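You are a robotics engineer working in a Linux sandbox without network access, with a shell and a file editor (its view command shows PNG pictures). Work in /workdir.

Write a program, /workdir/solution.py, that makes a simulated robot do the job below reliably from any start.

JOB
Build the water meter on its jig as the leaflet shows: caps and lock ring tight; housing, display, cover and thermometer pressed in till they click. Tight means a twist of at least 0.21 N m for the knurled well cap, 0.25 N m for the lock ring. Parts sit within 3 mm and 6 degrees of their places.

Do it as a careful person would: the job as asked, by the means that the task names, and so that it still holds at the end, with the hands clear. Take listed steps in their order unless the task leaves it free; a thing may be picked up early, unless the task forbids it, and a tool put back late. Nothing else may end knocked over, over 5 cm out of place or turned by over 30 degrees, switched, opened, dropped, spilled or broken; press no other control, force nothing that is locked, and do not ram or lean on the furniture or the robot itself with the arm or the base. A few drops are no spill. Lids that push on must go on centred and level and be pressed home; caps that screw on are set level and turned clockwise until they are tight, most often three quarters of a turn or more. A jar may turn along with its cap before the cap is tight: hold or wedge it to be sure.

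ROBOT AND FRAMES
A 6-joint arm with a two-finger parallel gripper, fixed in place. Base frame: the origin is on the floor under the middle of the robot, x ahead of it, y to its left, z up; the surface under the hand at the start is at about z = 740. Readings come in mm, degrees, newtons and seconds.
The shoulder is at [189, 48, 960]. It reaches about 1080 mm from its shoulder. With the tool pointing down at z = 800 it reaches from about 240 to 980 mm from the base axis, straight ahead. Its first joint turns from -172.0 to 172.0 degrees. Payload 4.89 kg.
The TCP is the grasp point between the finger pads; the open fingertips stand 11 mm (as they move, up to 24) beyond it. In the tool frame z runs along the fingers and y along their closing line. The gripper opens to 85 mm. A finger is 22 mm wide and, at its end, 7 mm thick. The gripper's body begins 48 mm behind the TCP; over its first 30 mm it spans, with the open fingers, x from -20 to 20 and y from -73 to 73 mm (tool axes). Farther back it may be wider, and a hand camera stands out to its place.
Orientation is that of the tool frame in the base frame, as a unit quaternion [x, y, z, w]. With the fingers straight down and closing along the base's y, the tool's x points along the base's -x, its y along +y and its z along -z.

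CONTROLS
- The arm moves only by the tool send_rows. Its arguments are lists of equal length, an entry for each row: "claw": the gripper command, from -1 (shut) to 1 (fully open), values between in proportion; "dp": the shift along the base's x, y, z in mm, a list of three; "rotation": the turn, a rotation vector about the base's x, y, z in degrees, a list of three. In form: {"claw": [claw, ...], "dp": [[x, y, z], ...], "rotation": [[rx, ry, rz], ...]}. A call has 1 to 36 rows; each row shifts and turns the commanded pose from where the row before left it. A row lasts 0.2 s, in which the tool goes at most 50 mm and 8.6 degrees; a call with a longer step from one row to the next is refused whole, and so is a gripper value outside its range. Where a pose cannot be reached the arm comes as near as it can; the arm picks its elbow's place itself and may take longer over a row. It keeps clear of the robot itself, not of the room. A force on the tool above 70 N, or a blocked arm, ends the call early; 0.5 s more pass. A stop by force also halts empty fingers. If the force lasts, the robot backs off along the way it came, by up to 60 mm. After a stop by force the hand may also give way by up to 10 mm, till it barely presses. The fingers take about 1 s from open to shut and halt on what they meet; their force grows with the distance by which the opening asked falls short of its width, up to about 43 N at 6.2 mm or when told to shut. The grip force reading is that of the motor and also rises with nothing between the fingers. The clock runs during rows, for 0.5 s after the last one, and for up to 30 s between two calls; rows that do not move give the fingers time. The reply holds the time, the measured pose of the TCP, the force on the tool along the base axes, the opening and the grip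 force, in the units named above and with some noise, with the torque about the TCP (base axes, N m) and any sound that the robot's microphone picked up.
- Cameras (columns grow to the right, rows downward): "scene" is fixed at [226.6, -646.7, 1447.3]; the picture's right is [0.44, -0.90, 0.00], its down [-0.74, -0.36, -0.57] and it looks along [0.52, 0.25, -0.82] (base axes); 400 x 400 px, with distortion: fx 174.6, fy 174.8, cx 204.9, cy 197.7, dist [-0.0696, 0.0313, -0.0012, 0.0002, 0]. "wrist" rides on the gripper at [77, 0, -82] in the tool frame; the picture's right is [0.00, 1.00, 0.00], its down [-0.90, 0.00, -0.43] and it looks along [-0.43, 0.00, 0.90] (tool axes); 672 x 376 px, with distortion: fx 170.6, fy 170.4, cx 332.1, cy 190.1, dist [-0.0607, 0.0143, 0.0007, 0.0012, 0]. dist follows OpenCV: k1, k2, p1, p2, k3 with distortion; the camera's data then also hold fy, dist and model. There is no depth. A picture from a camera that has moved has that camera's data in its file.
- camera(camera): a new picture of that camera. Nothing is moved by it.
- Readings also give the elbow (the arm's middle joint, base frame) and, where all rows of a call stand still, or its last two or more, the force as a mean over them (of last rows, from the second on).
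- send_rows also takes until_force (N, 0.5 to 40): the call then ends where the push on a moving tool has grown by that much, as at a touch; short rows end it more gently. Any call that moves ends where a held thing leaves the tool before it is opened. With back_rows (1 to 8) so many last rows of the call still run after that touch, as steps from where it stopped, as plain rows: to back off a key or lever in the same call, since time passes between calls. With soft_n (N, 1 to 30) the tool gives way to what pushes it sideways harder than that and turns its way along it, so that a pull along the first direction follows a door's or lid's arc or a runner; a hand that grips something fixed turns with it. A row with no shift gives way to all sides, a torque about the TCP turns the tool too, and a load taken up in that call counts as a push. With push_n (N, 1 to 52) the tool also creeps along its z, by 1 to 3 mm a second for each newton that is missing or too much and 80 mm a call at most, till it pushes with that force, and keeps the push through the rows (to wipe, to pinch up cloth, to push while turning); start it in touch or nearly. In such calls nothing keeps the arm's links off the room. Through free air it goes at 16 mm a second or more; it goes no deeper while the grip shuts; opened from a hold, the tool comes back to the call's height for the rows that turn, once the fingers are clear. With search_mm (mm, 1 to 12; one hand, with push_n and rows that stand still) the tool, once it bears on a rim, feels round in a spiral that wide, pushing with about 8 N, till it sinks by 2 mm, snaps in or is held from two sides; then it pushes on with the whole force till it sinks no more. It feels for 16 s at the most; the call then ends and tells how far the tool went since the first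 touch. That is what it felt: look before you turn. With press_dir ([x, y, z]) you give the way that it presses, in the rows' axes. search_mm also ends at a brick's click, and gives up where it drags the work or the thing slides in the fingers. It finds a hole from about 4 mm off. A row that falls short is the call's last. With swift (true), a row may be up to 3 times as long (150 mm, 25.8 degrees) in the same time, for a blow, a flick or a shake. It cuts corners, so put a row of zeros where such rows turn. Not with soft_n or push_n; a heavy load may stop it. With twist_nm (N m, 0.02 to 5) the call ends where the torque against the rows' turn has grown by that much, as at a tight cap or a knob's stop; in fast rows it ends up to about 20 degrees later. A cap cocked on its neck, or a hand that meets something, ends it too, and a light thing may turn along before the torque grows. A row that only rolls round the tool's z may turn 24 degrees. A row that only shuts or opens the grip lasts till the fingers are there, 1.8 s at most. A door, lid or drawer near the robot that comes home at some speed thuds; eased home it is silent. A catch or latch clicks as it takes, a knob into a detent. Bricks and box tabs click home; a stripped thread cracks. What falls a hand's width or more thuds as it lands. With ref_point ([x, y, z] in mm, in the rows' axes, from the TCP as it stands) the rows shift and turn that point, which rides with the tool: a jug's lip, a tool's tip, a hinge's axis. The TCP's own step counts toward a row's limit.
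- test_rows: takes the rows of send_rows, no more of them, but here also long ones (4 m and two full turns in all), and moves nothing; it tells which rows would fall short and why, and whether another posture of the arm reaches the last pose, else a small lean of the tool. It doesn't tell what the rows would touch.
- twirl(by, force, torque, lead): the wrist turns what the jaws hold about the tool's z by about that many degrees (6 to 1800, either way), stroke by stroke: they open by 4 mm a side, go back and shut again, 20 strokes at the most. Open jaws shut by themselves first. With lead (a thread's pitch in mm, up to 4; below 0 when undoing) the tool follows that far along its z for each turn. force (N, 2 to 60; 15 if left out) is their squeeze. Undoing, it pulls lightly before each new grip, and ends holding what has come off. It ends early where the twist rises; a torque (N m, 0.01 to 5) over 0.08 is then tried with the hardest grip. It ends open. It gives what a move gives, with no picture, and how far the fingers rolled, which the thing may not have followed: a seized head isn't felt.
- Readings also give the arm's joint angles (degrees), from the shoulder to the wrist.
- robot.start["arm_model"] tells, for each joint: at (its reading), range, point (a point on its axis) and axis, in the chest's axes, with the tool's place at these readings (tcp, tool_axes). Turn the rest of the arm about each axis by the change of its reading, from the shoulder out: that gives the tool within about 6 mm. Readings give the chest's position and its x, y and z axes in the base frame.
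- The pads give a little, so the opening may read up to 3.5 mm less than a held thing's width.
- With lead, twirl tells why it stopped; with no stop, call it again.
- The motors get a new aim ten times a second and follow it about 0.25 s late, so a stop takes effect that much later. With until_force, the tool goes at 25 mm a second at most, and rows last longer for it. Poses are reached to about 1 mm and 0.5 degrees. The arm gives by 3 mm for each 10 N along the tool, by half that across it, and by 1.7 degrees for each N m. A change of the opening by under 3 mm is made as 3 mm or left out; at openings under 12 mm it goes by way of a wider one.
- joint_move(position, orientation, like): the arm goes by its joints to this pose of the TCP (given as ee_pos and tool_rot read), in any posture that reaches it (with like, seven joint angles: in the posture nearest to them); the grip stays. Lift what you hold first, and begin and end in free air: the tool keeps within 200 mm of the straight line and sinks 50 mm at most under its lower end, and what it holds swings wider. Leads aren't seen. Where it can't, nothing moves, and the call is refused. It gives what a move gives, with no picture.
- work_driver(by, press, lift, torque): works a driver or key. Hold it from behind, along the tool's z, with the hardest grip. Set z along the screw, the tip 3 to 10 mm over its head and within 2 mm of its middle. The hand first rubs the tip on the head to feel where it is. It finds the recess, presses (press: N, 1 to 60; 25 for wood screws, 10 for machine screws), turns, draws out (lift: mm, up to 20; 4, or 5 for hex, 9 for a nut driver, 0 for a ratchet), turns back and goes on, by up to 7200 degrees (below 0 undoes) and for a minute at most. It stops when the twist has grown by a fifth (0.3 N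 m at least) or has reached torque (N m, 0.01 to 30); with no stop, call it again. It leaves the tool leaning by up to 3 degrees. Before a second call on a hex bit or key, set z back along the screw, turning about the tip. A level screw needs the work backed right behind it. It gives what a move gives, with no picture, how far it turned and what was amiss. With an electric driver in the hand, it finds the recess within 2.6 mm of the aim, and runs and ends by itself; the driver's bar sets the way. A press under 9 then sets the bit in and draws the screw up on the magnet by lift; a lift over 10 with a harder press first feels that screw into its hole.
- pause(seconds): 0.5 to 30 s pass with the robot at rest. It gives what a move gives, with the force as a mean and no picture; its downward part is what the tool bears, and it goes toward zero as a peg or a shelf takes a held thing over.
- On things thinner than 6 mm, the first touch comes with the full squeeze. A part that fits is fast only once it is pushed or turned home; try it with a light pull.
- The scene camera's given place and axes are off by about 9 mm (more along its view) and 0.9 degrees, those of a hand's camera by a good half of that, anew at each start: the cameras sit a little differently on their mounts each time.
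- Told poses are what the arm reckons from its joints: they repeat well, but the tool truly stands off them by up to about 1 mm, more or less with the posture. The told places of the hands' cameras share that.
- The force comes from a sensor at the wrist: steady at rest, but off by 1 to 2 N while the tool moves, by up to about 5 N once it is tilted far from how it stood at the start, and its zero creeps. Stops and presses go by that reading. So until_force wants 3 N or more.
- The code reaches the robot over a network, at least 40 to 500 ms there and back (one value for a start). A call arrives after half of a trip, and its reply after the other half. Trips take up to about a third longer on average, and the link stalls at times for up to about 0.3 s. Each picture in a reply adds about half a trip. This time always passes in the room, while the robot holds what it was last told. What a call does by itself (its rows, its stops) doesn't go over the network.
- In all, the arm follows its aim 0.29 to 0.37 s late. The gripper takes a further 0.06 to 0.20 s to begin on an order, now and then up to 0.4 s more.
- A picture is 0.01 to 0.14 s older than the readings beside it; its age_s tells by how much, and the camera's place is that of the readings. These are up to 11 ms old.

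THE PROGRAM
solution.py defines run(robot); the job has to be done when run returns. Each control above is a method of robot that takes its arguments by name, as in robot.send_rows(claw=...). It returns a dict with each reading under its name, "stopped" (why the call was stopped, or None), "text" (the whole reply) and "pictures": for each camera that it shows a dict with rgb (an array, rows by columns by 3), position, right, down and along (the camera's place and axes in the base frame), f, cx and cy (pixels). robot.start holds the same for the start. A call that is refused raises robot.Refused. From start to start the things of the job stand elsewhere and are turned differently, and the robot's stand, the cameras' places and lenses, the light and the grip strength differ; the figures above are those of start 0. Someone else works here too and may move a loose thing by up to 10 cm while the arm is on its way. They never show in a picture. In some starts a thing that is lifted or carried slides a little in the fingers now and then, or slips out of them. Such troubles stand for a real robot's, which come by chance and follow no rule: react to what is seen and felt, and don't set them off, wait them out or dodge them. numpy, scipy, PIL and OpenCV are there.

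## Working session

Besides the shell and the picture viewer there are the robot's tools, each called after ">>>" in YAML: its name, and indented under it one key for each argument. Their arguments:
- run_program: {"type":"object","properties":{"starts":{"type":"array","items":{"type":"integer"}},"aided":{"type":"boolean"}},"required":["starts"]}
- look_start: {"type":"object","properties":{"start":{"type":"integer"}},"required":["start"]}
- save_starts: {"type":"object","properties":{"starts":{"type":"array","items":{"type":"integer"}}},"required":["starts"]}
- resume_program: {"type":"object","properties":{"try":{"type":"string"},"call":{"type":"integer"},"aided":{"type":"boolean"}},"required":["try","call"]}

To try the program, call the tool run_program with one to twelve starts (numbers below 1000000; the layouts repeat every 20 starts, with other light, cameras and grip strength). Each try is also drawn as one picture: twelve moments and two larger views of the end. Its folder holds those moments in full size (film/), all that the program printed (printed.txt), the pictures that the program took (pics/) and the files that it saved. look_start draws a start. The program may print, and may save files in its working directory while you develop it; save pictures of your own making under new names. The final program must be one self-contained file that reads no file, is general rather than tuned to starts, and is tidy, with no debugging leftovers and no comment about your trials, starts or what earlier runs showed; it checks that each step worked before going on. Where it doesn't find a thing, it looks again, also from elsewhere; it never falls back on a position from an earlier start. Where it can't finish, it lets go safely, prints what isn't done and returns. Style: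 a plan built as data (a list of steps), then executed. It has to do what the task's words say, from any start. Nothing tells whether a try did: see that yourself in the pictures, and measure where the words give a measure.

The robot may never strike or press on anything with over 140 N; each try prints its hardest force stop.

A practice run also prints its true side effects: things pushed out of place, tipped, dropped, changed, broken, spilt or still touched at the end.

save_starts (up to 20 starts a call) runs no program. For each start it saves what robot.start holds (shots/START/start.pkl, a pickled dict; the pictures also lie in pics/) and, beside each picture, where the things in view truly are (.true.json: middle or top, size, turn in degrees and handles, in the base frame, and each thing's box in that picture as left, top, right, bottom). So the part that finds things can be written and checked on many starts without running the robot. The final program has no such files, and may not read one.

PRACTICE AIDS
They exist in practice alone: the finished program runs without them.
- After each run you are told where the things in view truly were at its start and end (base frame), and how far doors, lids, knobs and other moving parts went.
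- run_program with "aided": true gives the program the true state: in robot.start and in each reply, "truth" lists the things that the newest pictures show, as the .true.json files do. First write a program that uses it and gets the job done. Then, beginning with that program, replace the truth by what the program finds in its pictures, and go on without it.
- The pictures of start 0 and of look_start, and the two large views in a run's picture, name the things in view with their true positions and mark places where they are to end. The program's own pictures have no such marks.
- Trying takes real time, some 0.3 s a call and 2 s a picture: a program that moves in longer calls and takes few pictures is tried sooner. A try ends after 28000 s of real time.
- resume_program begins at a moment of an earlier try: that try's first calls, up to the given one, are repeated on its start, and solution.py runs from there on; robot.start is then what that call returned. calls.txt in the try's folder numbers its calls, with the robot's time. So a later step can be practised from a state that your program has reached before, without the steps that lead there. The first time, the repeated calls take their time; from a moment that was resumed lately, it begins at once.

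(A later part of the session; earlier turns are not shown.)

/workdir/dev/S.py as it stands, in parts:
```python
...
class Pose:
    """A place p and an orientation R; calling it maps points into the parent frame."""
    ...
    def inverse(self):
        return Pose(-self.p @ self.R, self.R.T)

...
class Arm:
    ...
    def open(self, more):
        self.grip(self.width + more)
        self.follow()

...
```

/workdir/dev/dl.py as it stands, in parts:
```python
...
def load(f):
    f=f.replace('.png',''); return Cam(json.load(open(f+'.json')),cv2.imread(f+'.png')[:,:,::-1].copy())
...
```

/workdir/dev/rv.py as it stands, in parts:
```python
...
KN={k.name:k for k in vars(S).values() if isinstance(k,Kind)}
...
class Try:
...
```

>>> run_program:
  starts: [102,106,109,110,116,118,108,113,117,119,107,100]
  aided: true

```text
start 102: the program ran to its end; ended at 101 s after 51 calls; force stops 0; side effects: none; picture: runs/016_start102/film.png
truly, at the start (base frame, mm): measuring chamber middle [775.0, -156.0, 763.0], turned -103.0 degrees; impeller middle [812.0, -60.0, 771.0], turned -140.0 degrees; drive magnet middle [543.0, -398.0, 744.0], turned 120.0 degrees; bowl seal middle [800.0, 42.0, 752.0], turned -130.0 degrees; sealing bell middle [813.0, -224.0, 759.0], turned 20.0 degrees; shield ring middle [425.0, -465.0, 750.0], turned -122.0 degrees; lithium cell middle [555.0, -572.0, 753.0], turned -7.0 degrees; lithium cell middle [396.0, -328.0, 753.0], turned -71.0 degrees; meter circuit board middle [334.0, -507.0, 759.0], turned -135.0 degrees; knurled well cap middle [873.0, -12.0, 755.0], turned -139.0 degrees; knurled well cap middle [748.0, -20.0, 755.0], turned 12.0 degrees; lock ring middle [684.0, -96.0, 756.0], turned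 -130.0 degrees; head housing middle [503.0, -519.0, 763.0], turned -152.0 degrees; display block middle [472.0, -407.0, 752.0], turned -2.0 degrees; head cover middle [423.0, -595.0, 764.0], turned -135.0 degrees; plug-in thermometer middle [364.0, -356.0, 747.0], turned 112.0 degrees
truly, at the end (base frame, mm): mesh strainer middle [855.0, -152.0, 763.0], turned 140.0 degrees; non-return cartridge middle [864.0, -102.0, 763.0], turned -38.0 degrees; measuring chamber middle [775.0, -156.0, 763.0], turned -103.0 degrees; impeller middle [812.0, -60.0, 771.0], turned -140.0 degrees; drive magnet middle [543.0, -398.0, 744.0], turned 120.0 degrees; bowl seal middle [800.0, 42.0, 752.0], turned -130.0 degrees; sealing bell middle [813.0, -224.0, 759.0], turned 20.0 degrees; meter circuit board middle [334.0, -507.0, 759.0], turned -135.0 degrees; knurled well cap middle [873.0, -12.0, 755.0], turned -139.0 degrees; knurled well cap middle [748.0, -20.0, 755.0], turned 12.0 degrees; lock ring middle [684.0, -96.0, 756.0], turned -130.0 degrees; head housing middle [503.0, -519.0, 763.0], turned -152.0 degrees; head cover middle [423.0, -595.0, 764.0], turned -135.0 degrees; plug-in thermometer middle [364.0, -356.0, 747.0], turned 112.0 degrees
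Stopped: the trays and the leaflet are not all in sight.
Not done: mesh strainer, non-return cartridge, knurled well cap, knurled well cap, measuring chamber, impeller, bowl seal, drive magnet, sealing bell, lock ring, shield ring, head housing, lithium cell, lithium cell, meter circuit board, display block, plug-in thermometer, head cover

start 106: the program ran to its end; ended at 531 s after 247 calls; force stops 0; side effects: wm rotor is still touched; picture: runs/016_start106/film.png
truly, at the start (base frame, mm): mesh strainer middle [925.0, 14.0, 763.0], turned 148.0 degrees; non-return cartridge middle [805.0, -43.0, 763.0], turned 129.0 degrees; measuring chamber middle [739.0, -57.0, 763.0], turned -128.0 degrees; impeller middle [761.0, 11.0, 771.0], turned -40.0 degrees; drive magnet middle [366.0, -337.0, 748.0], turned 137.0 degrees; bowl seal middle [785.0, 137.0, 752.0], turned -128.0 degrees; sealing bell middle [717.0, 79.0, 759.0], turned 80.0 degrees; shield ring middle [504.0, -351.0, 750.0], turned 45.0 degrees; lithium cell middle [469.0, -240.0, 753.0], turned -97.0 degrees; lithium cell middle [251.0, -335.0, 753.0], turned 71.0 degrees; meter circuit board middle [299.0, -421.0, 759.0], turned -133.0 degrees; knurled well cap middle [843.0, 67.0, 755.0], turned -28.0 degrees; knurled well cap middle [906.0, 58.0, 755.0], turned -92.0 degrees; lock ring middle [673.0, -5.0, 756.0], turned -128.0 degrees; head housing middle [448.0, -422.0, 763.0], turned -8.0 degrees; display block middle [346.0, -380.0, 752.0], turned -53.0 degrees
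truly, at the end (base frame, mm): measuring chamber middle [632.0, -229.0, 793.0], turned -157.0 degrees; impeller middle [531.0, -129.0, 771.0], turned -55.0 degrees; drive magnet middle [412.0, -361.0, 748.0], turned 136.0 degrees; bowl seal middle [785.0, 137.0, 752.0], turned -128.0 degrees; sealing bell middle [717.0, 79.0, 759.0], turned 80.0 degrees; shield ring middle [504.0, -351.0, 750.0], turned 45.0 degrees; lithium cell middle [469.0, -240.0, 753.0], turned -97.0 degrees; lithium cell middle [251.0, -335.0, 753.0], turned 71.0 degrees; meter circuit board middle [299.0, -421.0, 759.0], turned -133.0 degrees; knurled well cap middle [672.0, -190.0, 796.0], turned -47.0 degrees; knurled well cap middle [593.0, -269.0, 796.0], turned -116.0 degrees; lock ring middle [673.0, -5.0, 756.0], turned -128.0 degrees; head housing middle [448.0, -422.0, 763.0], turned -8.0 degrees; display block middle [346.0, -380.0, 752.0], turned -53.0 degrees; head cover middle [391.0, -505.0, 764.0], turned -133.0 degrees; plug-in thermometer middle [432.0, -322.0, 751.0], turned -132.0 degrees
impeller: nothing was felt where it should rest
impeller: nothing was felt where it should rest
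impeller: nothing was felt where it should rest
impeller: nothing was felt where it should rest
impeller: nothing was felt where it should rest
impeller: nothing was felt where it should rest
impeller: nothing was felt where it should rest
Stopped: the impeller could not be fitted.
While standing clear: nothing was felt where it should rest.
Not done: impeller, bowl seal, drive magnet, sealing bell, lock ring, shield ring, head housing, lithium cell, lithium cell, meter circuit board, display block, plug-in thermometer, head cover

start 109: the program ran to its end; ended at 1533 s after 703 calls; force stops 0; side effects: wm ring on the floor; picture: runs/016_start109/film.png
truly, at the start (base frame, mm): non-return cartridge middle [769.0, -66.0, 759.0], turned -72.0 degrees; measuring chamber middle [855.0, -241.0, 763.0], turned 123.0 degrees; impeller middle [942.0, -242.0, 771.0], turned -143.0 degrees; drive magnet middle [429.0, -500.0, 748.0], turned 97.0 degrees; bowl seal middle [914.0, -27.0, 752.0], turned -132.0 degrees; sealing bell middle [864.0, -124.0, 759.0], turned 142.0 degrees; shield ring middle [527.0, -512.0, 750.0], turned 12.0 degrees; lithium cell middle [456.0, -472.0, 757.0], turned 102.0 degrees; lithium cell middle [376.0, -474.0, 757.0], turned -94.0 degrees; meter circuit board middle [368.0, -594.0, 759.0], turned -124.0 degrees; knurled well cap middle [980.0, -106.0, 755.0], turned 74.0 degrees; knurled well cap middle [1041.0, -156.0, 755.0], turned -170.0 degrees; lock ring middle [793.0, -161.0, 756.0], turned -132.0 degrees; head housing middle [522.0, -588.0, 763.0], turned -124.0 degrees; display block middle [510.0, -353.0, 748.0], turned 108.0 degrees; head cover middle [472.0, -663.0, 764.0], turned -124.0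 degrees
truly, at the end (base frame, mm): sealing bell middle [703.0, -371.0, 822.0], turned 92.0 degrees; shield ring middle [527.0, -512.0, 750.0], turned 12.0 degrees; lithium cell middle [456.0, -472.0, 757.0], turned 102.0 degrees; lithium cell middle [376.0, -474.0, 757.0], turned -94.0 degrees; meter circuit board middle [368.0, -594.0, 759.0], turned -124.0 degrees; knurled well cap middle [743.0, -332.0, 796.0], turned 66.0 degrees; knurled well cap middle [664.0, -411.0, 796.0], turned -170.0 degrees; lock ring middle [1490.0, 1502.0, 29.0], turned -166.0 degrees; head housing middle [522.0, -588.0, 763.0], turned -124.0 degrees; display block middle [510.0, -353.0, 748.0], turned 108.0 degrees; head cover middle [472.0, -663.0, 764.0], turned -124.0 degrees; plug-in thermometer middle [600.0, -612.0, 747.0], turned -32.0 degrees; meter body jig middle [704.0, -372.0, 771.0], turned -135.0 degrees; head parts tray middle [459.0, -565.0, 748.0], turned -124.0 degrees; wet parts tray middle [916.0, -151.0, 745.0], turned -132.0 degrees
measuring chamber: it is not where it was
lock ring: it slipped out of the fingers
lock ring: nothing was felt where it should rest
lock ring: it is nowhere in sight
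lock ring: it is nowhere in sight
lock ring: it is nowhere in sight
lock ring: it is nowhere in sight
lock ring: it is nowhere in sight
Stopped: the lock ring could not be fitted.
Not done: lock ring, shield ring, head housing, lithium cell, lithium cell, meter circuit board, display block, plug-in thermometer, head cover

start 110: the program ran to its end; ended at 1536 s after 727 calls; force stops 0; side effects: none; picture: runs/016_start110/film.png
truly, at the start (base frame, mm): mesh strainer middle [738.0, -187.0, 763.0], turned -178.0 degrees; non-return cartridge middle [715.0, -279.0, 759.0], turned 142.0 degrees; measuring chamber middle [656.0, -167.0, 763.0], turned 150.0 degrees; impeller middle [627.0, -107.0, 771.0], turned 112.0 degrees; drive magnet middle [422.0, -354.0, 744.0], turned 76.0 degrees; bowl seal middle [734.0, 37.0, 752.0], turned -139.0 degrees; sealing bell middle [712.0, -72.0, 759.0], turned -156.0 degrees; shield ring middle [446.0, -450.0, 750.0], turned 97.0 degrees; lithium cell middle [273.0, -423.0, 757.0], turned -144.0 degrees; lithium cell middle [375.0, -401.0, 757.0], turned -38.0 degrees; meter circuit board middle [229.0, -490.0, 759.0], turned -139.0 degrees; knurled well cap middle [616.0, -38.0, 755.0], turned 145.0 degrees; knurled well cap middle [765.0, -130.0, 755.0], turned -155.0 degrees; lock ring middle [835.0, -80.0, 756.0], turned 35.0 degrees; head housing middle [380.0, -524.0, 763.0], turned -139.0 degrees; display block middle [373.0, -283.0, 748.0], turned 9.0 degrees
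truly, at the end (base frame, mm): measuring chamber middle [563.0, -301.0, 793.0], turned 135.0 degrees; impeller middle [422.0, -162.0, 751.0], turned 115.0 degrees; drive magnet middle [422.0, -354.0, 744.0], turned 76.0 degrees; bowl seal middle [734.0, 37.0, 752.0], turned -139.0 degrees; sealing bell middle [712.0, -72.0, 759.0], turned -156.0 degrees; shield ring middle [446.0, -450.0, 750.0], turned 97.0 degrees; lithium cell middle [273.0, -423.0, 757.0], turned -144.0 degrees; lithium cell middle [375.0, -401.0, 757.0], turned -38.0 degrees; meter circuit board middle [229.0, -490.0, 759.0], turned -139.0 degrees; knurled well cap middle [602.0, -261.0, 796.0], turned 160.0 degrees; knurled well cap middle [523.0, -340.0, 796.0], turned -160.0 degrees; lock ring middle [835.0, -80.0, 756.0], turned 35.0 degrees; head housing middle [380.0, -524.0, 763.0], turned -139.0 degrees; display block middle [373.0, -283.0, 748.0], turned 9.0 degrees; head cover middle [312.0, -584.0, 764.0], turned -139.0 degrees; plug-in thermometer middle [301.0, -354.0, 751.0], turned -136.0 degrees
impeller: it does not go in
impeller: it did not stay where it was set down
impeller: no grasp suits its seat
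impeller: no grasp suits its seat
impeller: it did not stay where it was set down
impeller: no grasp suits its seat
impeller: it slipped out of the fingers
Stopped: the impeller could not be fitted.
Not done: impeller, bowl seal, drive magnet, sealing bell, lock ring, shield ring, head housing, lithium cell, lithium cell, meter circuit board, display block, plug-in thermometer, head cover

start 116: the program ran to its end; ended at 549 s after 242 calls; force stops 0; side effects: wm rotor is still touched; picture: runs/016_start116/film.png
truly, at the start (base frame, mm): mesh strainer middle [744.0, -306.0, 763.0], turned 145.0 degrees; non-return cartridge middle [717.0, -276.0, 763.0], turned -166.0 degrees; measuring chamber middle [776.0, -202.0, 763.0], turned -105.0 degrees; impeller middle [761.0, -135.0, 771.0], turned -176.0 degrees; drive magnet middle [458.0, -530.0, 748.0], turned 176.0 degrees; bowl seal middle [795.0, -44.0, 752.0], turned -148.0 degrees; sealing bell middle [718.0, -92.0, 759.0], turned -148.0 degrees; shield ring middle [501.0, -578.0, 750.0], turned 171.0 degrees; lithium cell middle [392.0, -371.0, 753.0], turned -8.0 degrees; lithium cell middle [179.0, -549.0, 753.0], turned 62.0 degrees; meter circuit board middle [264.0, -578.0, 759.0], turned -135.0 degrees; knurled well cap middle [826.0, -158.0, 755.0], turned -145.0 degrees; knurled well cap middle [833.0, -93.0, 755.0], turned 70.0 degrees; lock ring middle [641.0, -139.0, 756.0], turned -148.0 degrees; head housing middle [416.0, -602.0, 763.0], turned -135.0 degrees; display block middle [286.0, -484.0, 752.0], turned 13.0 degrees
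truly, at the end (base frame, mm): measuring chamber middle [598.0, -407.0, 793.0], turned -120.0 degrees; impeller middle [501.0, -310.0, 771.0], turned 162.0 degrees; drive magnet middle [458.0, -530.0, 748.0], turned 176.0 degrees; bowl seal middle [795.0, -44.0, 752.0], turned -148.0 degrees; sealing bell middle [718.0, -92.0, 759.0], turned -148.0 degrees; shield ring middle [501.0, -578.0, 750.0], turned 171.0 degrees; lithium cell middle [392.0, -371.0, 753.0], turned -8.0 degrees; lithium cell middle [179.0, -549.0, 753.0], turned 62.0 degrees; meter circuit board middle [264.0, -578.0, 759.0], turned -135.0 degrees; knurled well cap middle [637.0, -367.0, 796.0], turned -140.0 degrees; knurled well cap middle [558.0, -446.0, 796.0], turned -39.0 degrees; lock ring middle [642.0, -139.0, 756.0], turned -148.0 degrees; head housing middle [416.0, -602.0, 763.0], turned -135.0 degrees; display block middle [286.0, -484.0, 752.0], turned 13.0 degrees; head cover middle [352.0, -666.0, 764.0], turned -135.0 degrees; plug-in thermometer middle [427.0, -703.0, 747.0], turned 67.0 degrees
impeller: it does not go in
impeller: nothing was felt where it should rest
impeller: nothing was felt where it should rest
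impeller: nothing was felt where it should rest
impeller: nothing was felt where it should rest
impeller: nothing was felt where it should rest
impeller: nothing was felt where it should rest
Stopped: the impeller could not be fitted.
While standing clear: nothing was felt where it should rest.
Not done: impeller, bowl seal, drive magnet, sealing bell, lock ring, shield ring, head housing, lithium cell, lithium cell, meter circuit board, display block, plug-in thermometer, head cover

start 118: the program ran to its end; ended at 1065 s after 386 calls; force stops 0; side effects: none; picture: runs/016_start118/film.png
truly, at the start (base frame, mm): mesh strainer middle [732.0, -149.0, 763.0], turned 136.0 degrees; non-return cartridge middle [841.0, -104.0, 763.0], turned 119.0 degrees; measuring chamber middle [715.0, -100.0, 763.0], turned 40.0 degrees; impeller middle [747.0, -23.0, 771.0], turned -15.0 degrees; bowl seal middle [745.0, 83.0, 752.0], turned -135.0 degrees; sealing bell middle [819.0, 32.0, 759.0], turned -51.0 degrees; shield ring middle [354.0, -379.0, 750.0], turned -168.0 degrees; lithium cell middle [307.0, -445.0, 757.0], turned -56.0 degrees; lithium cell middle [346.0, -316.0, 757.0], turned -47.0 degrees; meter circuit board middle [248.0, -425.0, 759.0], turned -135.0 degrees; knurled well cap middle [790.0, -83.0, 755.0], turned 113.0 degrees; knurled well cap middle [827.0, -162.0, 751.0], turned 81.0 degrees; lock ring middle [638.0, -72.0, 756.0], turned 120.0 degrees; head housing middle [400.0, -450.0, 763.0], turned -135.0 degrees; display block middle [500.0, -464.0, 749.0], turned -152.0 degrees; head cover middle [336.0, -514.0, 764.0], turned -135.0 degrees
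truly, at the end (base frame, mm): sealing bell middle [597.0, -265.0, 822.0], turned -110.0 degrees; shield ring middle [598.0, -265.0, 826.0], turned -137.0 degrees; lithium cell middle [307.0, -445.0, 757.0], turned -56.0 degrees; lithium cell middle [346.0, -316.0, 757.0], turned -47.0 degrees; meter circuit board middle [248.0, -425.0, 759.0], turned -135.0 degrees; knurled well cap middle [637.0, -226.0, 796.0], turned 106.0 degrees; knurled well cap middle [558.0, -305.0, 796.0], turned 74.0 degrees; lock ring middle [597.0, -265.0, 806.0], turned 79.0 degrees; head housing middle [597.0, -265.0, 839.0], turned 45.0 degrees; display block middle [500.0, -464.0, 749.0], turned -152.0 degrees; head cover middle [336.0, -514.0, 764.0], turned -135.0 degrees; plug-in thermometer middle [432.0, -405.0, 751.0], turned 24.0 degrees; meter body jig middle [597.0, -265.0, 771.0], turned -135.0 degrees; wet parts tray middle [742.0, -40.0, 745.0], turned -135.0 degrees; head parts tray middle [343.0, -415.0, 748.0], turned -135.0 degrees
shield ring: it slipped out of the fingers
lithium cell: there is no room to take it
lithium cell: there is no room to take it
lithium cell: there is no room to take it
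lithium cell: there is no room to take it
lithium cell: there is no room to take it
lithium cell: there is no room to take it
lithium cell: there is no room to take it
Stopped: the lithium cell could not be fitted.
Not done: lithium cell, lithium cell, meter circuit board, display block, plug-in thermometer, head cover

start 108: the program ran to its end; ended at 1046 s after 363 calls; force stops 0; side effects: none; picture: runs/016_start108/film.png
truly, at the start (base frame, mm): mesh strainer middle [848.0, -278.0, 759.0], turned -45.0 degrees; non-return cartridge middle [691.0, -35.0, 759.0], turned 23.0 degrees; measuring chamber middle [862.0, -182.0, 763.0], turned -80.0 degrees; impeller middle [811.0, -148.0, 771.0], turned -72.0 degrees; drive magnet middle [394.0, -510.0, 748.0], turned 100.0 degrees; bowl seal middle [784.0, -24.0, 752.0], turned -135.0 degrees; sealing bell middle [658.0, -130.0, 759.0], turned 80.0 degrees; shield ring middle [490.0, -550.0, 750.0], turned -140.0 degrees; lithium cell middle [332.0, -393.0, 747.0], turned 39.0 degrees; lithium cell middle [328.0, -521.0, 757.0], turned -65.0 degrees; meter circuit board middle [280.0, -555.0, 759.0], turned -140.0 degrees; knurled well cap middle [742.0, -100.0, 755.0], turned 46.0 degrees; knurled well cap middle [902.0, -143.0, 755.0], turned -135.0 degrees; lock ring middle [721.0, -220.0, 756.0], turned 17.0 degrees; head housing middle [429.0, -594.0, 763.0], turned -140.0 degrees; display block middle [458.0, -419.0, 750.0], turned 28.0 degrees
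truly, at the end (base frame, mm): sealing bell middle [632.0, -370.0, 822.0], turned 36.0 degrees; shield ring middle [632.0, -370.0, 826.0], turned -125.0 degrees; lithium cell middle [332.0, -393.0, 747.0], turned 39.0 degrees; lithium cell middle [328.0, -521.0, 757.0], turned -65.0 degrees; meter circuit board middle [280.0, -555.0, 759.0], turned -140.0 degrees; knurled well cap middle [672.0, -331.0, 796.0], turned 57.0 degrees; knurled well cap middle [593.0, -410.0, 796.0], turned -156.0 degrees; lock ring middle [632.0, -370.0, 806.0], turned -6.0 degrees; head housing middle [632.0, -370.0, 839.0], turned -135.0 degrees; display block middle [458.0, -419.0, 750.0], turned 28.0 degrees; head cover middle [360.0, -651.0, 764.0], turned -140.0 degrees; plug-in thermometer middle [349.0, -471.0, 751.0], turned 51.0 degrees; meter body jig middle [632.0, -370.0, 771.0], turned -135.0 degrees; wet parts tray middle [779.0, -147.0, 745.0], turned -135.0 degrees; head parts tray middle [376.0, -554.0, 748.0], turned -140.0 degrees
lithium cell: there is no room to take it
lithium cell: there is no room to take it
lithium cell: there is no room to take it
lithium cell: there is no room to take it
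lithium cell: there is no room to take it
lithium cell: there is no room to take it
lithium cell: there is no room to take it
Stopped: the lithium cell could not be fitted.
Not done: lithium cell, lithium cell, meter circuit board, display block, plug-in thermometer, head cover

start 113: the program ran to its end; ended at 547 s after 255 calls; force stops 0; side effects: wm rotor is still touched; picture: runs/016_start113/film.png
truly, at the start (base frame, mm): mesh strainer middle [950.0, -180.0, 759.0], turned -115.0 degrees; non-return cartridge middle [912.0, -218.0, 759.0], turned -116.0 degrees; measuring chamber middle [756.0, -142.0, 763.0], turned -51.0 degrees; impeller middle [778.0, -241.0, 771.0], turned -175.0 degrees; drive magnet middle [425.0, -354.0, 748.0], turned 152.0 degrees; bowl seal middle [819.0, 11.0, 752.0], turned -135.0 degrees; sealing bell middle [768.0, -57.0, 759.0], turned 158.0 degrees; shield ring middle [571.0, -506.0, 750.0], turned -102.0 degrees; lithium cell middle [559.0, -412.0, 753.0], turned -66.0 degrees; lithium cell middle [423.0, -446.0, 757.0], turned -50.0 degrees; meter circuit board middle [329.0, -514.0, 759.0], turned -139.0 degrees; knurled well cap middle [875.0, -82.0, 755.0], turned -43.0 degrees; knurled well cap middle [895.0, -127.0, 755.0], turned -130.0 degrees; lock ring middle [692.0, -116.0, 756.0], turned -135.0 degrees; head housing middle [466.0, -536.0, 763.0], turned -162.0 degrees; display block middle [306.0, -420.0, 750.0], turned 114.0 degrees
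truly, at the end (base frame, mm): measuring chamber middle [668.0, -336.0, 793.0], turned -81.0 degrees; impeller middle [569.0, -238.0, 772.0], turned 170.0 degrees; drive magnet middle [425.0, -354.0, 748.0], turned 152.0 degrees; bowl seal middle [819.0, 11.0, 752.0], turned -135.0 degrees; sealing bell middle [768.0, -57.0, 759.0], turned 158.0 degrees; shield ring middle [571.0, -506.0, 750.0], turned -102.0 degrees; lithium cell middle [559.0, -412.0, 753.0], turned -66.0 degrees; lithium cell middle [423.0, -446.0, 757.0], turned -50.0 degrees; meter circuit board middle [329.0, -514.0, 759.0], turned -139.0 degrees; knurled well cap middle [707.0, -296.0, 796.0], turned -36.0 degrees; knurled well cap middle [628.0, -376.0, 796.0], turned -131.0 degrees; lock ring middle [692.0, -116.0, 756.0], turned -135.0 degrees; head housing middle [466.0, -536.0, 763.0], turned -162.0 degrees; display block middle [306.0, -420.0, 750.0], turned 114.0 degrees; head cover middle [411.0, -608.0, 764.0], turned -139.0 degrees; plug-in thermometer middle [272.0, -490.0, 751.0], turned 53.0 degrees
knurled well cap: it is not where it was
impeller: nothing was felt where it should rest
impeller: nothing was felt where it should rest
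impeller: nothing was felt where it should rest
impeller: nothing was felt where it should rest
impeller: nothing was felt where it should rest
impeller: nothing was felt where it should rest
impeller: nothing was felt where it should rest
Stopped: the impeller could not be fitted.
While standing clear: nothing was felt where it should rest.
Not done: impeller, bowl seal, drive magnet, sealing bell, lock ring, shield ring, head housing, lithium cell, lithium cell, meter circuit board, display block, plug-in thermometer, head cover

start 117: the program ran to its end; ended at 947 s after 353 calls; force stops 0; side effects: none; picture: runs/016_start117/film.png
truly, at the start (base frame, mm): mesh strainer middle [674.0, -78.0, 763.0], turned 85.0 degrees; non-return cartridge middle [774.0, -42.0, 763.0], turned 142.0 degrees; measuring chamber middle [660.0, -149.0, 763.0], turned 154.0 degrees; impeller middle [636.0, 89.0, 771.0], turned -124.0 degrees; drive magnet middle [502.0, -411.0, 744.0], turned -39.0 degrees; bowl seal middle [704.0, 111.0, 752.0], turned -140.0 degrees; sealing bell middle [765.0, 55.0, 759.0], turned 40.0 degrees; shield ring middle [413.0, -438.0, 750.0], turned -134.0 degrees; lithium cell middle [280.0, -292.0, 757.0], turned 7.0 degrees; lithium cell middle [301.0, -322.0, 757.0], turned -95.0 degrees; meter circuit board middle [188.0, -445.0, 759.0], turned -132.0 degrees; knurled well cap middle [830.0, -85.0, 751.0], turned 176.0 degrees; knurled well cap middle [762.0, -94.0, 755.0], turned -50.0 degrees; lock ring middle [559.0, -16.0, 756.0], turned 135.0 degrees; head housing middle [318.0, -464.0, 763.0], turned 64.0 degrees; display block middle [236.0, -333.0, 752.0], turned 118.0 degrees
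truly, at the end (base frame, mm): sealing bell middle [527.0, -265.0, 822.0], turned -5.0 degrees; shield ring middle [526.0, -265.0, 826.0], turned -134.0 degrees; lithium cell middle [280.0, -292.0, 757.0], turned 7.0 degrees; lithium cell middle [301.0, -322.0, 757.0], turned -95.0 degrees; meter circuit board middle [188.0, -445.0, 759.0], turned -132.0 degrees; knurled well cap middle [487.0, -305.0, 796.0], turned 169.0 degrees; knurled well cap middle [566.0, -226.0, 796.0], turned -39.0 degrees; lock ring middle [527.0, -265.0, 806.0], turned 94.0 degrees; head housing middle [527.0, -265.0, 839.0], turned 45.0 degrees; display block middle [236.0, -333.0, 752.0], turned 118.0 degrees; head cover middle [282.0, -552.0, 764.0], turned -117.0 degrees; plug-in thermometer middle [280.0, -262.0, 753.0], turned -143.0 degrees; meter body jig middle [527.0, -265.0, 771.0], turned -135.0 degrees; head parts tray middle [283.0, -430.0, 748.0], turned -132.0 degrees; wet parts tray middle [689.0, -11.0, 745.0], turned -140.0 degrees
lithium cell: there is no room to take it
lithium cell: there is no room to take it
lithium cell: there is no room to take it
lithium cell: there is no room to take it
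lithium cell: there is no room to take it
lithium cell: there is no room to take it
lithium cell: there is no room to take it
Stopped: the lithium cell could not be fitted.
Not done: lithium cell, lithium cell, meter circuit board, display block, plug-in thermometer, head cover

start 119: the program ran to its end; ended at 1112 s after 397 calls; force stops 0; side effects: none; picture: runs/016_start119/film.png
truly, at the start (base frame, mm): mesh strainer middle [954.0, -124.0, 763.0], turned -30.0 degrees; non-return cartridge middle [1030.0, -107.0, 763.0], turned 52.0 degrees; measuring chamber middle [944.0, -62.0, 763.0], turned 28.0 degrees; impeller middle [943.0, -172.0, 771.0], turned 161.0 degrees; drive magnet middle [450.0, -346.0, 744.0], turned -92.0 degrees; sealing bell middle [888.0, -13.0, 759.0], turned -127.0 degrees; shield ring middle [604.0, -381.0, 750.0], turned 44.0 degrees; lithium cell middle [552.0, -370.0, 757.0], turned 174.0 degrees; lithium cell middle [579.0, -624.0, 753.0], turned 97.0 degrees; meter circuit board middle [440.0, -472.0, 759.0], turned -135.0 degrees; knurled well cap middle [890.0, -127.0, 755.0], turned 146.0 degrees; knurled well cap middle [1078.0, -48.0, 755.0], turned -84.0 degrees; lock ring middle [813.0, -55.0, 756.0], turned -30.0 degrees; head housing middle [607.0, -504.0, 763.0], turned -21.0 degrees; display block middle [589.0, -300.0, 749.0], turned 154.0 degrees; head cover middle [529.0, -560.0, 764.0], turned -135.0 degrees
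truly, at the end (base frame, mm): sealing bell middle [774.0, -301.0, 822.0], turned -141.0 degrees; shield ring middle [775.0, -301.0, 826.0], turned 136.0 degrees; lithium cell middle [552.0, -370.0, 757.0], turned 174.0 degrees; lithium cell middle [579.0, -624.0, 753.0], turned 97.0 degrees; meter circuit board middle [440.0, -472.0, 759.0], turned -135.0 degrees; knurled well cap middle [814.0, -260.0, 796.0], turned 161.0 degrees; knurled well cap middle [735.0, -340.0, 796.0], turned -81.0 degrees; lock ring middle [774.0, -300.0, 806.0], turned -54.0 degrees; head housing middle [774.0, -300.0, 839.0], turned 45.0 degrees; display block middle [589.0, -300.0, 749.0], turned 154.0 degrees; head cover middle [529.0, -560.0, 764.0], turned -135.0 degrees; plug-in thermometer middle [502.0, -497.0, 751.0], turned -161.0 degrees; meter body jig middle [774.0, -300.0, 771.0], turned -135.0 degrees; head parts tray middle [536.0, -461.0, 748.0], turned -135.0 degrees; wet parts tray middle [937.0, -42.0, 745.0], turned -137.0 degrees
lithium cell: there is no room to take it
lithium cell: there is no room to take it
lithium cell: there is no room to take it
lithium cell: there is no room to take it
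lithium cell: there is no room to take it
lithium cell: there is no room to take it
lithium cell: there is no room to take it
Stopped: the lithium cell could not be fitted.
Not done: lithium cell, lithium cell, meter circuit board, display block, plug-in thermometer, head cover

start 107: the program ran to its end; ended at 86 s after 37 calls; force stops 0; side effects: none; picture: runs/016_start107/film.png
truly, at the start (base frame, mm): mesh strainer middle [803.0, -105.0, 763.0], turned 138.0 degrees; non-return cartridge middle [787.0, 72.0, 763.0], turned 145.0 degrees; measuring chamber middle [719.0, -71.0, 763.0], turned -162.0 degrees; impeller middle [743.0, -165.0, 771.0], turned 133.0 degrees; drive magnet middle [383.0, -356.0, 748.0], turned 145.0 degrees; sealing bell middle [707.0, 34.0, 759.0], turned 155.0 degrees; shield ring middle [439.0, -386.0, 750.0], turned -126.0 degrees; lithium cell middle [267.0, -321.0, 753.0], turned -93.0 degrees; lithium cell middle [317.0, -479.0, 757.0], turned -121.0 degrees; meter circuit board middle [253.0, -464.0, 759.0], turned -135.0 degrees; knurled well cap middle [796.0, 27.0, 755.0], turned -52.0 degrees; knurled well cap middle [859.0, -8.0, 755.0], turned 149.0 degrees; lock ring middle [634.0, -2.0, 756.0], turned -138.0 degrees; head housing middle [405.0, -489.0, 763.0], turned -135.0 degrees; display block middle [414.0, -306.0, 750.0], turned 80.0 degrees; head cover middle [341.0, -552.0, 764.0], turned -135.0 degrees
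truly, at the end (base frame, mm): mesh strainer middle [803.0, -105.0, 763.0], turned 138.0 degrees; non-return cartridge middle [787.0, 72.0, 763.0], turned 145.0 degrees; measuring chamber middle [719.0, -71.0, 763.0], turned -162.0 degrees; impeller middle [743.0, -165.0, 771.0], turned 133.0 degrees; drive magnet middle [383.0, -356.0, 748.0], turned 145.0 degrees; bowl seal middle [768.0, 118.0, 752.0], turned -138.0 degrees; sealing bell middle [707.0, 34.0, 759.0], turned 155.0 degrees; shield ring middle [439.0, -386.0, 750.0], turned -126.0 degrees; lithium cell middle [267.0, -321.0, 753.0], turned -93.0 degrees; lithium cell middle [317.0, -479.0, 757.0], turned -121.0 degrees; meter circuit board middle [253.0, -464.0, 759.0], turned -135.0 degrees; knurled well cap middle [796.0, 27.0, 755.0], turned -52.0 degrees; knurled well cap middle [859.0, -8.0, 755.0], turned 149.0 degrees; lock ring middle [634.0, -2.0, 756.0], turned -138.0 degrees; head housing middle [405.0, -489.0, 763.0], turned -135.0 degrees; display block middle [414.0, -306.0, 750.0], turned 80.0 degrees
Stopped: the arm did not get there (out of reach).
Not done: mesh strainer, non-return cartridge, knurled well cap, knurled well cap, measuring chamber, impeller, bowl seal, drive magnet, sealing bell, lock ring, shield ring, head housing, lithium cell, lithium cell, meter circuit board, display block, plug-in thermometer, head cover

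start 100: the program ran to its end; ended at 763 s after 322 calls; force stops 0; side effects: none; picture: runs/016_start100/film.png
truly, at the start (base frame, mm): mesh strainer middle [765.0, -236.0, 763.0], turned 34.0 degrees; non-return cartridge middle [814.0, -143.0, 763.0], turned -62.0 degrees; measuring chamber middle [698.0, -52.0, 763.0], turned -89.0 degrees; impeller middle [800.0, -98.0, 771.0], turned -8.0 degrees; drive magnet middle [340.0, -431.0, 748.0], turned -34.0 degrees; bowl seal middle [782.0, -1.0, 752.0], turned -138.0 degrees; sealing bell middle [900.0, -139.0, 759.0], turned 39.0 degrees; shield ring middle [342.0, -505.0, 750.0], turned 55.0 degrees; lithium cell middle [331.0, -559.0, 757.0], turned 44.0 degrees; lithium cell middle [471.0, -413.0, 753.0], turned 48.0 degrees; meter circuit board middle [263.0, -547.0, 759.0], turned -136.0 degrees; knurled well cap middle [865.0, -72.0, 755.0], turned -118.0 degrees; knurled well cap middle [792.0, -202.0, 755.0], turned 45.0 degrees; lock ring middle [648.0, -121.0, 756.0], turned -138.0 degrees; head housing middle [415.0, -574.0, 763.0], turned -136.0 degrees; display block middle [475.0, -488.0, 752.0], turned 98.0 degrees
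truly, at the end (base frame, mm): non-return cartridge middle [594.0, -410.0, 785.0], turned -153.0 degrees; measuring chamber middle [698.0, -52.0, 763.0], turned -89.0 degrees; impeller middle [800.0, -98.0, 771.0], turned -8.0 degrees; drive magnet middle [340.0, -431.0, 748.0], turned -34.0 degrees; bowl seal middle [782.0, -1.0, 752.0], turned -138.0 degrees; sealing bell middle [900.0, -139.0, 759.0], turned 39.0 degrees; shield ring middle [342.0, -505.0, 750.0], turned 55.0 degrees; lithium cell middle [331.0, -559.0, 757.0], turned 44.0 degrees; lithium cell middle [471.0, -413.0, 753.0], turned 48.0 degrees; meter circuit board middle [263.0, -547.0, 759.0], turned -136.0 degrees; knurled well cap middle [672.0, -331.0, 796.0], turned -105.0 degrees; knurled well cap middle [534.0, -271.0, 751.0], turned -150.0 degrees; lock ring middle [648.0, -121.0, 756.0], turned -138.0 degrees; head housing middle [415.0, -574.0, 763.0], turned -136.0 degrees; display block middle [475.0, -488.0, 752.0], turned 98.0 degrees; head cover middle [350.0, -637.0, 764.0], turned -136.0 degrees
knurled well cap: it slipped out of the fingers
knurled well cap: it does not go in
knurled well cap: it does not go in
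knurled well cap: it does not go in
knurled well cap: it does not go in
knurled well cap: it does not go in
knurled well cap: it does not go in
Stopped: the knurled well cap could not be fitted.
Not done: knurled well cap, measuring chamber, impeller, bowl seal, drive magnet, sealing bell, lock ring, shield ring, head housing, lithium cell, lithium cell, meter circuit board, display block, plug-in thermometer, head cover
```

```bash
cd /workdir/runs; cat > ../dev/tv.sh <<'E'
#!/bin/sh
# tv.sh run start [from-regex] [lines]
cut -c1-190 /workdir/runs/$1_start$2/trace.txt | grep -v "^ *#[0-9]* t.* [0-9]*r \[.*w 8[45]" | grep -v "pic$" | awk -v p="${3:-.}" '$0~p{f=1} f' | head -${4:-60}
E
chmod +x ../dev/tv.sh; ../dev/tv.sh 016 106 "== impeller" 32; echo; ../dev/tv.sh 016 116 "== impeller" 30
```

```text
== impeller real 1563
 plan -> c0.0 g0.0 w12 [lean0 yaw30 +14]->[lean0 yaw16 +14] True
 pick
  #194 t462.2 11r [-261.9  -78.6  102.4] F [-0.4  0.2 -0.5] Tz 0.01 w 25.6 q 5 
  #195 t463.3 2r [-260.6  -78.5   99. ] F [-0.4  0.3 -0.4] Tz 0.02 w 25.6 q 5 
  #196 pic TRUE [-261.5  -78.5][ 4. 58.] y95 t0
  hover <impeller 0.37 [-261.5  -78.3    4. ] y-0 t0.0> moved [ 0.8 -0.6 -0. ]
  #197 t464.7 2r [-261.8  -78.4   84.9] F [-0.3  0.7 -0.1] Tz 0.03 w 25.6 q 5 
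  #198 t466.6 6r until_force=5 [-262.1  -77.8   64.4] F [-0.4  0.3 -0.2] Tz 0.01 w 25.6 q 5 
  #199 t468.3 3r [-261.3  -78.    64.3] F [-0.4  0.6 -0.5] Tz 0.0 w 12.0 q 5 
   #200 pic TRUE [-260.8  -79.2][ 4. 58.] y95 t0
  sight_in_hand -> <impeller 0.00 [-0.7  0.  60.3] rot[ 0.  0. -0.]>
 insert
  lower
   #201 t470.1 3r [-261.6  -78.5  121.1] F [-0.6  0.2 -0.4] Tz 0.0 w 12.0 q 5 
   #202 t473.0 11r [  0.3  -0.7 148.8] F [ 0.2  0.6 -0.6] Tz 0.0 w 12.0 q -6 
   #203 pic TRUE [ 0.9 -1.7][ 88. 143.] y81 t1
   sight_in_hand -> <impeller 0.47 [-0.7 -0.  69.3] rot[ 0. -0. -0.]>
   sight_in_hand -> <impeller 0.51 [-1.5  0.  67.1] rot[ 0.  -2.6  0. ]>
   #204 t474.6 2r [  0.1  -0.9 143.2] F [-0.4  0.6 -0.2] Tz 0.01 w 12.0 q -6 
   #205 t479.5 21r until_force=4 [  0.   -0.6 103.6] F [-0.1  0.3 -0.2] Tz 0.02 w 12.0 q -6 
   !! nothing was felt where it should rest
 park
  lower
   #206 t481.3 3r [  0.1  -0.7 154.3] F [-0.2  0.3 -0.6] Tz 0.0 w 12.0 q -6 
   #207 t483.2 6r [   0.  -140.3  130. ] F [-0.2  0.1 -0.3] Tz 0.02 w 12.0 q -1 
   #208 t484.5 3r [   0.  -141.2   86.6] F [-0.6  0.  -0.3] Tz 0.03 w 12.0 q -1 
   #209 pic TRUE [   0.8 -141.7][26. 81.] y80 t1
   sight_in_hand -> <impeller 0.35 [-0.7 -0.1 69.2] rot[-0. -0. -0.]>
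   sight_in_hand -> <impeller 0.34 [-1.  -0.1 68.8] rot[-0.  -0.7  0. ]>
   #210 t486.1 2r [   0.  -140.6   72.7] F [-0.5 -0.2 -0.4] Tz 0.0 w 12.0 q -2 
   #211 t487.6 4r until_force=4 [  -0.1 -140.2   64.2] F [-0.5  0.1 -0.1] Tz 0.01 w 12.0 q -2 

== impeller real 1504
 plan -> c0.0 g0.0 w12 [lean0 yaw30 +14]->[lean0 yaw0 +14] True
 pick
  #186 t453.8 12r [-308.2  -76.5  102.9] F [ 0.2 -0.3  0.2] Tz -0.01 w 26.4 q -6 
  #187 t455.2 2r [-308.1  -76.4   99.9] F [ 0.4 -0.1  0.7] Tz -0.01 w 26.4 q -6 
  #188 pic TRUE [-307.2  -76.9][ 4. 58.] y-41 t0
  hover <impeller 0.41 [-308.5  -75.7    4. ] y-0 t0.0> moved [ 1.1 -0.3 -0. ]
  #189 t457.1 2r [-309.   -75.5   84.4] F [ 0.3 -0.3  0.6] Tz 0.0 w 26.4 q -7 
  #190 t459.0 5r until_force=5 [-308.6  -76.2   64.5] F [0.6 0.2 0.5] Tz -0.02 w 26.4 q -7 
  #191 t461.0 3r [-308.6  -76.2   64.5] F [0.4 0.1 0.6] Tz 0.0 w 12.1 q -7 
   #192 pic TRUE [-307.9  -77.6][ 4. 58.] y-41 t1
  sight_in_hand -> <impeller 0.00 [ 0.   0.  60.5] rot[-0. -0.  0.]>
 insert
  lower
   #193 t463.3 3r [-308.4  -76.6  121. ] F [-0.2  0.3  0. ] Tz -0.02 w 12.1 q -7 
   #194 t466.7 12r [  1.1  -0.5 148.9] F [0.7 0.2 0. ] Tz -0.03 w 12.1 q -4 
   #195 pic TRUE [ 1.1 -1.9][ 88. 143.] y-70 t1
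   sight_in_hand -> <impeller 0.38 [ 0.  -0.  62.3] rot[-0.  0. -0.]>
   sight_in_hand -> <impeller 0.63 [ 5.4 -0.  64.9] rot[ 0.  10.3 -0. ]>
   #196 t469.1 3r [ -0.6  -6.  139.9] F [0.6 0.2 0.7] Tz -0.04 w 12.1 q -4 
   #197 t471.7 21r until_force=4 [ -0.2  -5.8 128.1] F [0.  0.3 0.9] Tz -0.02 w 12.1 q -4 STOP row 9: the force on the tool changed by as much as 
  height 24.1
  #198 t475.0 12r push_n=6.7 soft_n=1 [ -0.1  -7.4 126.9] F [-1.   1.7  6.7] Tz 0.0 w 12.1 q -4 
  #199 t483.2 12r push_n=8.7 search_mm=4 [  0.2 -16.9 116.5] F [0.2 0.  1.2] Tz -0.03 w 12.1 q -4 STOP row 12: it sank and bears again, or is held from tw stopped in row 12: it sank and bear
  #200 t486.6 12r push_n=6.7 soft_n=1 [  0.2 -17.5 115.9] F [-0.2  1.2  6.9] Tz -0.02 w 12.1 q -4 
  !! it does not go in
 park
  lower
   #201 t488.4 2r [  0.9 -18.2 147.5] F [0.  0.3 0.2] Tz -0.06 w 12.1 q -4 
   #202 t490.7 6r [  -0.1 -146.1  125.3] F [0.4 0.  0.2] Tz -0.03 w 12.1 q -5 
```

```bash
cd /workdir/dev; cat > st1.py <<'E'
"""true in-hand pose at the pictures of pick (after grip) and lower"""
from rv import *
run=sys.argv[1]
for d in sorted(glob.glob(f'/workdir/runs/{int(run):03d}_start*')):
    s=d.split('start')[-1]
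    try: t=Try(run,s)
    except Exception as e: continue
    ns=sorted(t.meta); out=[]; base=None
    for n in ns:
        e=t.meta[n]
        if not e['fits'] or e['fits'][0][3]: continue
        k=KN[e['fits'][0][0]]; j=json.load(open(t.files[n][:-3]+'json'))
        axes=np.array([j['right'],j['down'],j['along']]).T; hand=Pose(j['position'],Rotation.from_matrix(axes).as_matrix())@TOLD_MOUNT.inverse
        tt=[x for x in e['truth'] if x['name']==k.name]
        if not tt: continue
        x=min(tt,key=lambda x:np.linalg.norm(x['centre']-hand.p)); q=hand.inverse(x['centre'])
        if 'pick' in e['tag']: base=q,x['tilt']
        elif base is not None:
            dq=q-base[0]
            if np.abs(dq).max()>1.3 or abs(x['tilt']-base[1])>1: out.append(f'{k.name.split()[-1]}#{n} {dq.round(1)} t{base[1]}>{x["tilt"]}')
            else: out.append('.')
    print(s,*out[:22])
E
python st1.py 16
```

```text
100 . cartridge#69 [ 0.4  1.9 -0.4] t1>2 . . . . . . cap#220 [ 0.3 -0.6 -0.7] t180>178 . . . . . .
102
106 . . . . . . . . . . . . .
107
108 . cartridge#74 [-0.2  1.7 -0.4] t1>1 . . . . . . . . . .
109 . . . . . . . . . . . ring#305 [ 493.  1592.8  737.6] t0>90
110 . . . . . . impeller#203 [-5.2  0.2 -2.7] t2>35 impeller#231 [ 1.2 -0.2  0.6] t107>105 impeller#253 [0.2 0.1 0.6] t107>112 impeller#275 [0.2 0.5 0.1] t107>103 impeller#297 [ 0.5 -0.3  0.7] t107>111 impeller#320 [ 0.5  0.2 -0.2] t107>102 impeller#342 [0.4 0.7 0.6] t107>105 impeller#364 [-0.2 -0.2 -0.3] t107>102 impeller#386 [-0.7  0.7 -0.1] t107>102 impeller#408 [-0.3 -0.1  1.5] t107>99 . impeller#452 [ 0.6 -0.1  0.2] t107>105 impeller#474 [0.3 0.1 0.1] t107>114 impeller#496 [-0.1 -0.1  0.2] t107>102 impeller#518 [ 0.4 -0.2  0.2] t107>103 impeller#552 [-0.2  0.2  0.2] t107>102
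113 . cartridge#77 [-1.7 -0.8 -0.1] t1>2 . . . . . . . . . . .
116 . . . . . . impeller#204 [-4.6 -1.  -2.9] t1>38 impeller#210 [-5.  -0.3 -3.4] t1>38 impeller#216 [-4.1 -0.4 -3.6] t1>38 impeller#222 [-5.  -0.3 -3.7] t1>38 impeller#228 [-4.3 -0.2 -3. ] t1>38 impeller#234 [-4.7  0.1 -3.7] t1>38 impeller#240 [-4.5 -1.  -3.1] t1>38
117 . cartridge#74 [ 0.6 -1.9  0.3] t0>0 . . . . . . bell#240 [ 1.6 -0.4 -0.3] t0>0 . . .
118 strainer#78 [-0.9 -0.1  2.1] t0>0 . . . . . . . . . . .
119 . . . . cap#166 [-0.3  1.4 -0.7] t0>0 . . . . . . . housing#350 [ 1.3 -0.1  0.3] t0>1
```

```bash
cd /workdir/dev; ./tv.sh 016 109 "== lock ring" 32; echo; ./tv.sh 016 100 "== knurled" 200 | awk '/== knurled/{c++} c>=2' | head -48
```

```text
== lock ring real 1921
 plan -> c3.0 g0.0 w58.4 [lean0 yaw15 +14]->[lean0 yaw1 +7] True
 pick
  #294 t622.7 10r [-212.7  -84.7   85.2] F [-1.2 -0.2  0.1] Tz 0.01 w 72.8 q 8 
  #295 t623.9 2r [-211.9  -84.7   61.6] F [-1.2  0.1  0.6] Tz 0.03 w 72.8 q 8 
  #296 pic TRUE [-212.  -86.][ 4. 28.] y3 t0
  hover <lock ring 0.72 [-212.1  -84.7    4. ] y-0 t0.0> moved [-0.  0. -0.]
  #297 t625.6 2r [-211.9  -84.6   46.7] F [-1.1  0.2  0.5] Tz 0.03 w 72.8 q 8 
  #298 t626.8 2r until_force=5 [-211.8  -84.7   39.3] F [-0.9 -0.2  0.4] Tz 0.03 w 72.8 q 8 
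  #299 t628.9 3r [-211.9  -84.7   39.7] F [-1.   0.2  0.3] Tz 0.02 w 58.4 q 7 
   #300 pic TRUE [-211.3  -85.3][ 4. 28.] y3 t0
  sight_in_hand -> <lock ring 0.88 [ 0.4 -0.2 35.7] rot[ 0. -0. -0.]>
 insert
  lower
   #301 t631.0 3r [-211.8  -84.5   96.2] F [-1.  -0.4 -1.4] Tz 0.01 w 58.4 q 7 
   #302 t633.8 10r [ -0.4  -0.1 150. ] F [-1.5  0.5  0.4] Tz 0.03 w 15.3 q 4 STOP row 10: the held thing left the tool; the commanded
   !! it slipped out of the fingers
 park
  lower
   #303 t636.5 7r [  -0.2 -139.4   96.3] F [-1.   0.2  0.1] Tz 0.01 w 0.0 q 6  heard: thud, thud
   #304 t637.9 3r [  -0.5 -139.3   52.5] F [-0.5  0.2  0.1] Tz 0.02 w 0.0 q 6 
   #305 pic TRUE [-1590.7  -638.1][-751. -670.] y13 t90
   sight_in_hand -> <lock ring 0.00 [ 0.4 -0.2 33.8] rot[-0.  0. -0.]>
   sight_in_hand -> <lock ring 0.00 [ 1.3 -0.3 34.9] rot[-0.   2.4  0. ]>
   #306 t639.9 2r [  -0.6 -139.    36.9] F [-1.   0.1  0.9] Tz 0.03 w 0.0 q 6 
   #307 t641.5 4r until_force=4 [  -0.7 -140.    28.6] F [-1.1  0.   0.5] Tz 0.03 w 0.0 q 6 
   !! nothing was felt where it should rest
 look_round
  #308 t643.3 3r [  -0.7 -139.4   86.4] F [-1.1 -0.4  0.6] Tz 0.0 w 0.0 q 6 
  #310 pic TRUE [-1880.5  -769.7][-752. -669.] y-31 t90
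  #312 pic TRUE [-1880.5  -769.7][-752. -669.] y-31 t90
  #314 pic TRUE [-1880.5  -769.7][-752. -669.] y-31 t90

== knurled well cap real 1099
 plan -> c0.1 g0.0 w30.6 [lean0 yaw15 +14]->[lean0 yaw-45 +14] True
 pick
  #120 t293.5 8r [-232.8   -7.2   84.2] F [ 0.1  1.1 -1.5] Tz 0.0 w 44.4 q 4 
  #121 t294.8 2r [-231.9   -7.    66.4] F [0.6 1.9 0.6] Tz 0.01 w 44.4 q 4 
  #122 pic TRUE [-55.9   0.2][45. 68.] y30 t0 [-232.    -6.3][ 4. 26.] y-180 t0
  hover <knurled well cap 0.62 [-231.6   -7.     4. ] y-0 t0.0> moved [-0.2 -0.1  0. ]
  #123 t296.5 2r [-231.7   -7.    51.5] F [ 1.4  1.6 -0.1] Tz 0.01 w 44.4 q 4 
  #124 t298.0 3r until_force=5 [-231.9   -6.7   40.7] F [0.9 1.5 0.3] Tz 0.01 w 44.4 q 4 
  #125 t300.2 3r [-231.9   -6.7   40.8] F [0.7 2.2 0.5] Tz 0.02 w 30.4 q 4 
   #126 pic TRUE [-55.9   0.2][45. 68.] y30 t0 [-232.    -6.3][ 4. 26.] y-180 t0
  sight_in_hand -> <knurled well cap 0.70 [-0.2  0.  36.8] rot[ 0. -0. -0.]>
 insert
  lower
   #127 t302.4 3r [-231.9   -7.    97.7] F [ 0.9  2.7 -1.6] Tz 0.0 w 30.4 q 4 
   #128 t304.2 11r [-83.7  -3.9 116.3] F [ 1.4  2.  -0.2] Tz -0.01 w 0.0 q 24 STOP row 6: the held thing left the tool; the commanded 
   !! it slipped out of the fingers
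 look_round
  #130 pic TRUE [-55.9   0.2][45. 68.] y30 t0 [-215.     6.5][ 4. 26.] y-2 t180
  #132 pic TRUE [-55.9   0.2][45. 68.] y30 t0 [-215.     6.5][ 4. 26.] y-2 t180
  #134 pic TRUE [-55.9   0.2][45. 68.] y30 t0 [-215.     6.5][ 4. 26.] y-2 t180
 sight_in_seat -> <knurled well cap 0.05 [55.6  1.  45.2] y0 t0.9>
 assign>0.40
     <knurled well cap 0.49 [-48.1   4.4  -1.3] y0 t8.0>
     <knurled well cap 0.49 [-64.8   3.7  -1.1] y1 t6.6>
     <knurled well cap 0.48 [-63.6   0.9   0. ] y0 t0.0>
 search
  assign>0.50
      <knurled well cap 0.19 [ -4.5 -12.8  -0. ] y0 t0.0>
      <knurled well cap 0.14 [-92.5   2.5   0. ] y0 t0.0>
      <knurled well cap 0.08 [-195.4   -4.6    4. ] y0 t0.0>
  look_round
   #136 pic TRUE [-55.9   0.2][45. 68.] y30 t0 [-215.     6.5][ 4. 26.] y-2 t180
   #138 pic TRUE [-55.9   0.2][45. 68.] y30 t0 [-215.     6.5][ 4. 26.] y-2 t180
   #140 pic TRUE [-55.9   0.2][45. 68.] y30 t0 [-215.     6.5][ 4. 26.] y-2 t180
  assign>0.40 cap:0.55
      <knurled well cap 0.55 [-215.3    5.3    4. ] y0 t0.0>
      <knurled well cap 0.19 [-211.8    6.1   26.9] y-0 t177.1>
      <knurled well cap 0.13 [-219.7    8.4   27. ] y-0 t178.0>
  assign>0.22
      <knurled well cap 0.55 [-215.3    5.3    4. ] y0 t0.0>
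      <knurled well cap 0.19 [-211.8    6.1   26.9] y-0 t177.1>
      <knurled well cap 0.13 [-219.7    8.4   27. ] y-0 t178.0>
 plan -> c0.1 g0.0 w30.6 [lean0 yaw15 +14]->[lean0 yaw-45 +14] True
 pick
  #142 t344.4 12r [-215.2    5.3   85.8] F [ 1.1  2.5 -0.1] Tz 0.01 w 45.2 q 3 
  #143 t345.6 2r [-215.2    4.9   66.6] F [-0.1  1.6 -0.3] Tz 0.0 w 45.2 q 3 
  #144 pic TRUE [-55.9   0.2][45. 68.] y30 t0 [-215.     6.5][ 4. 26.] y-2 t180
```

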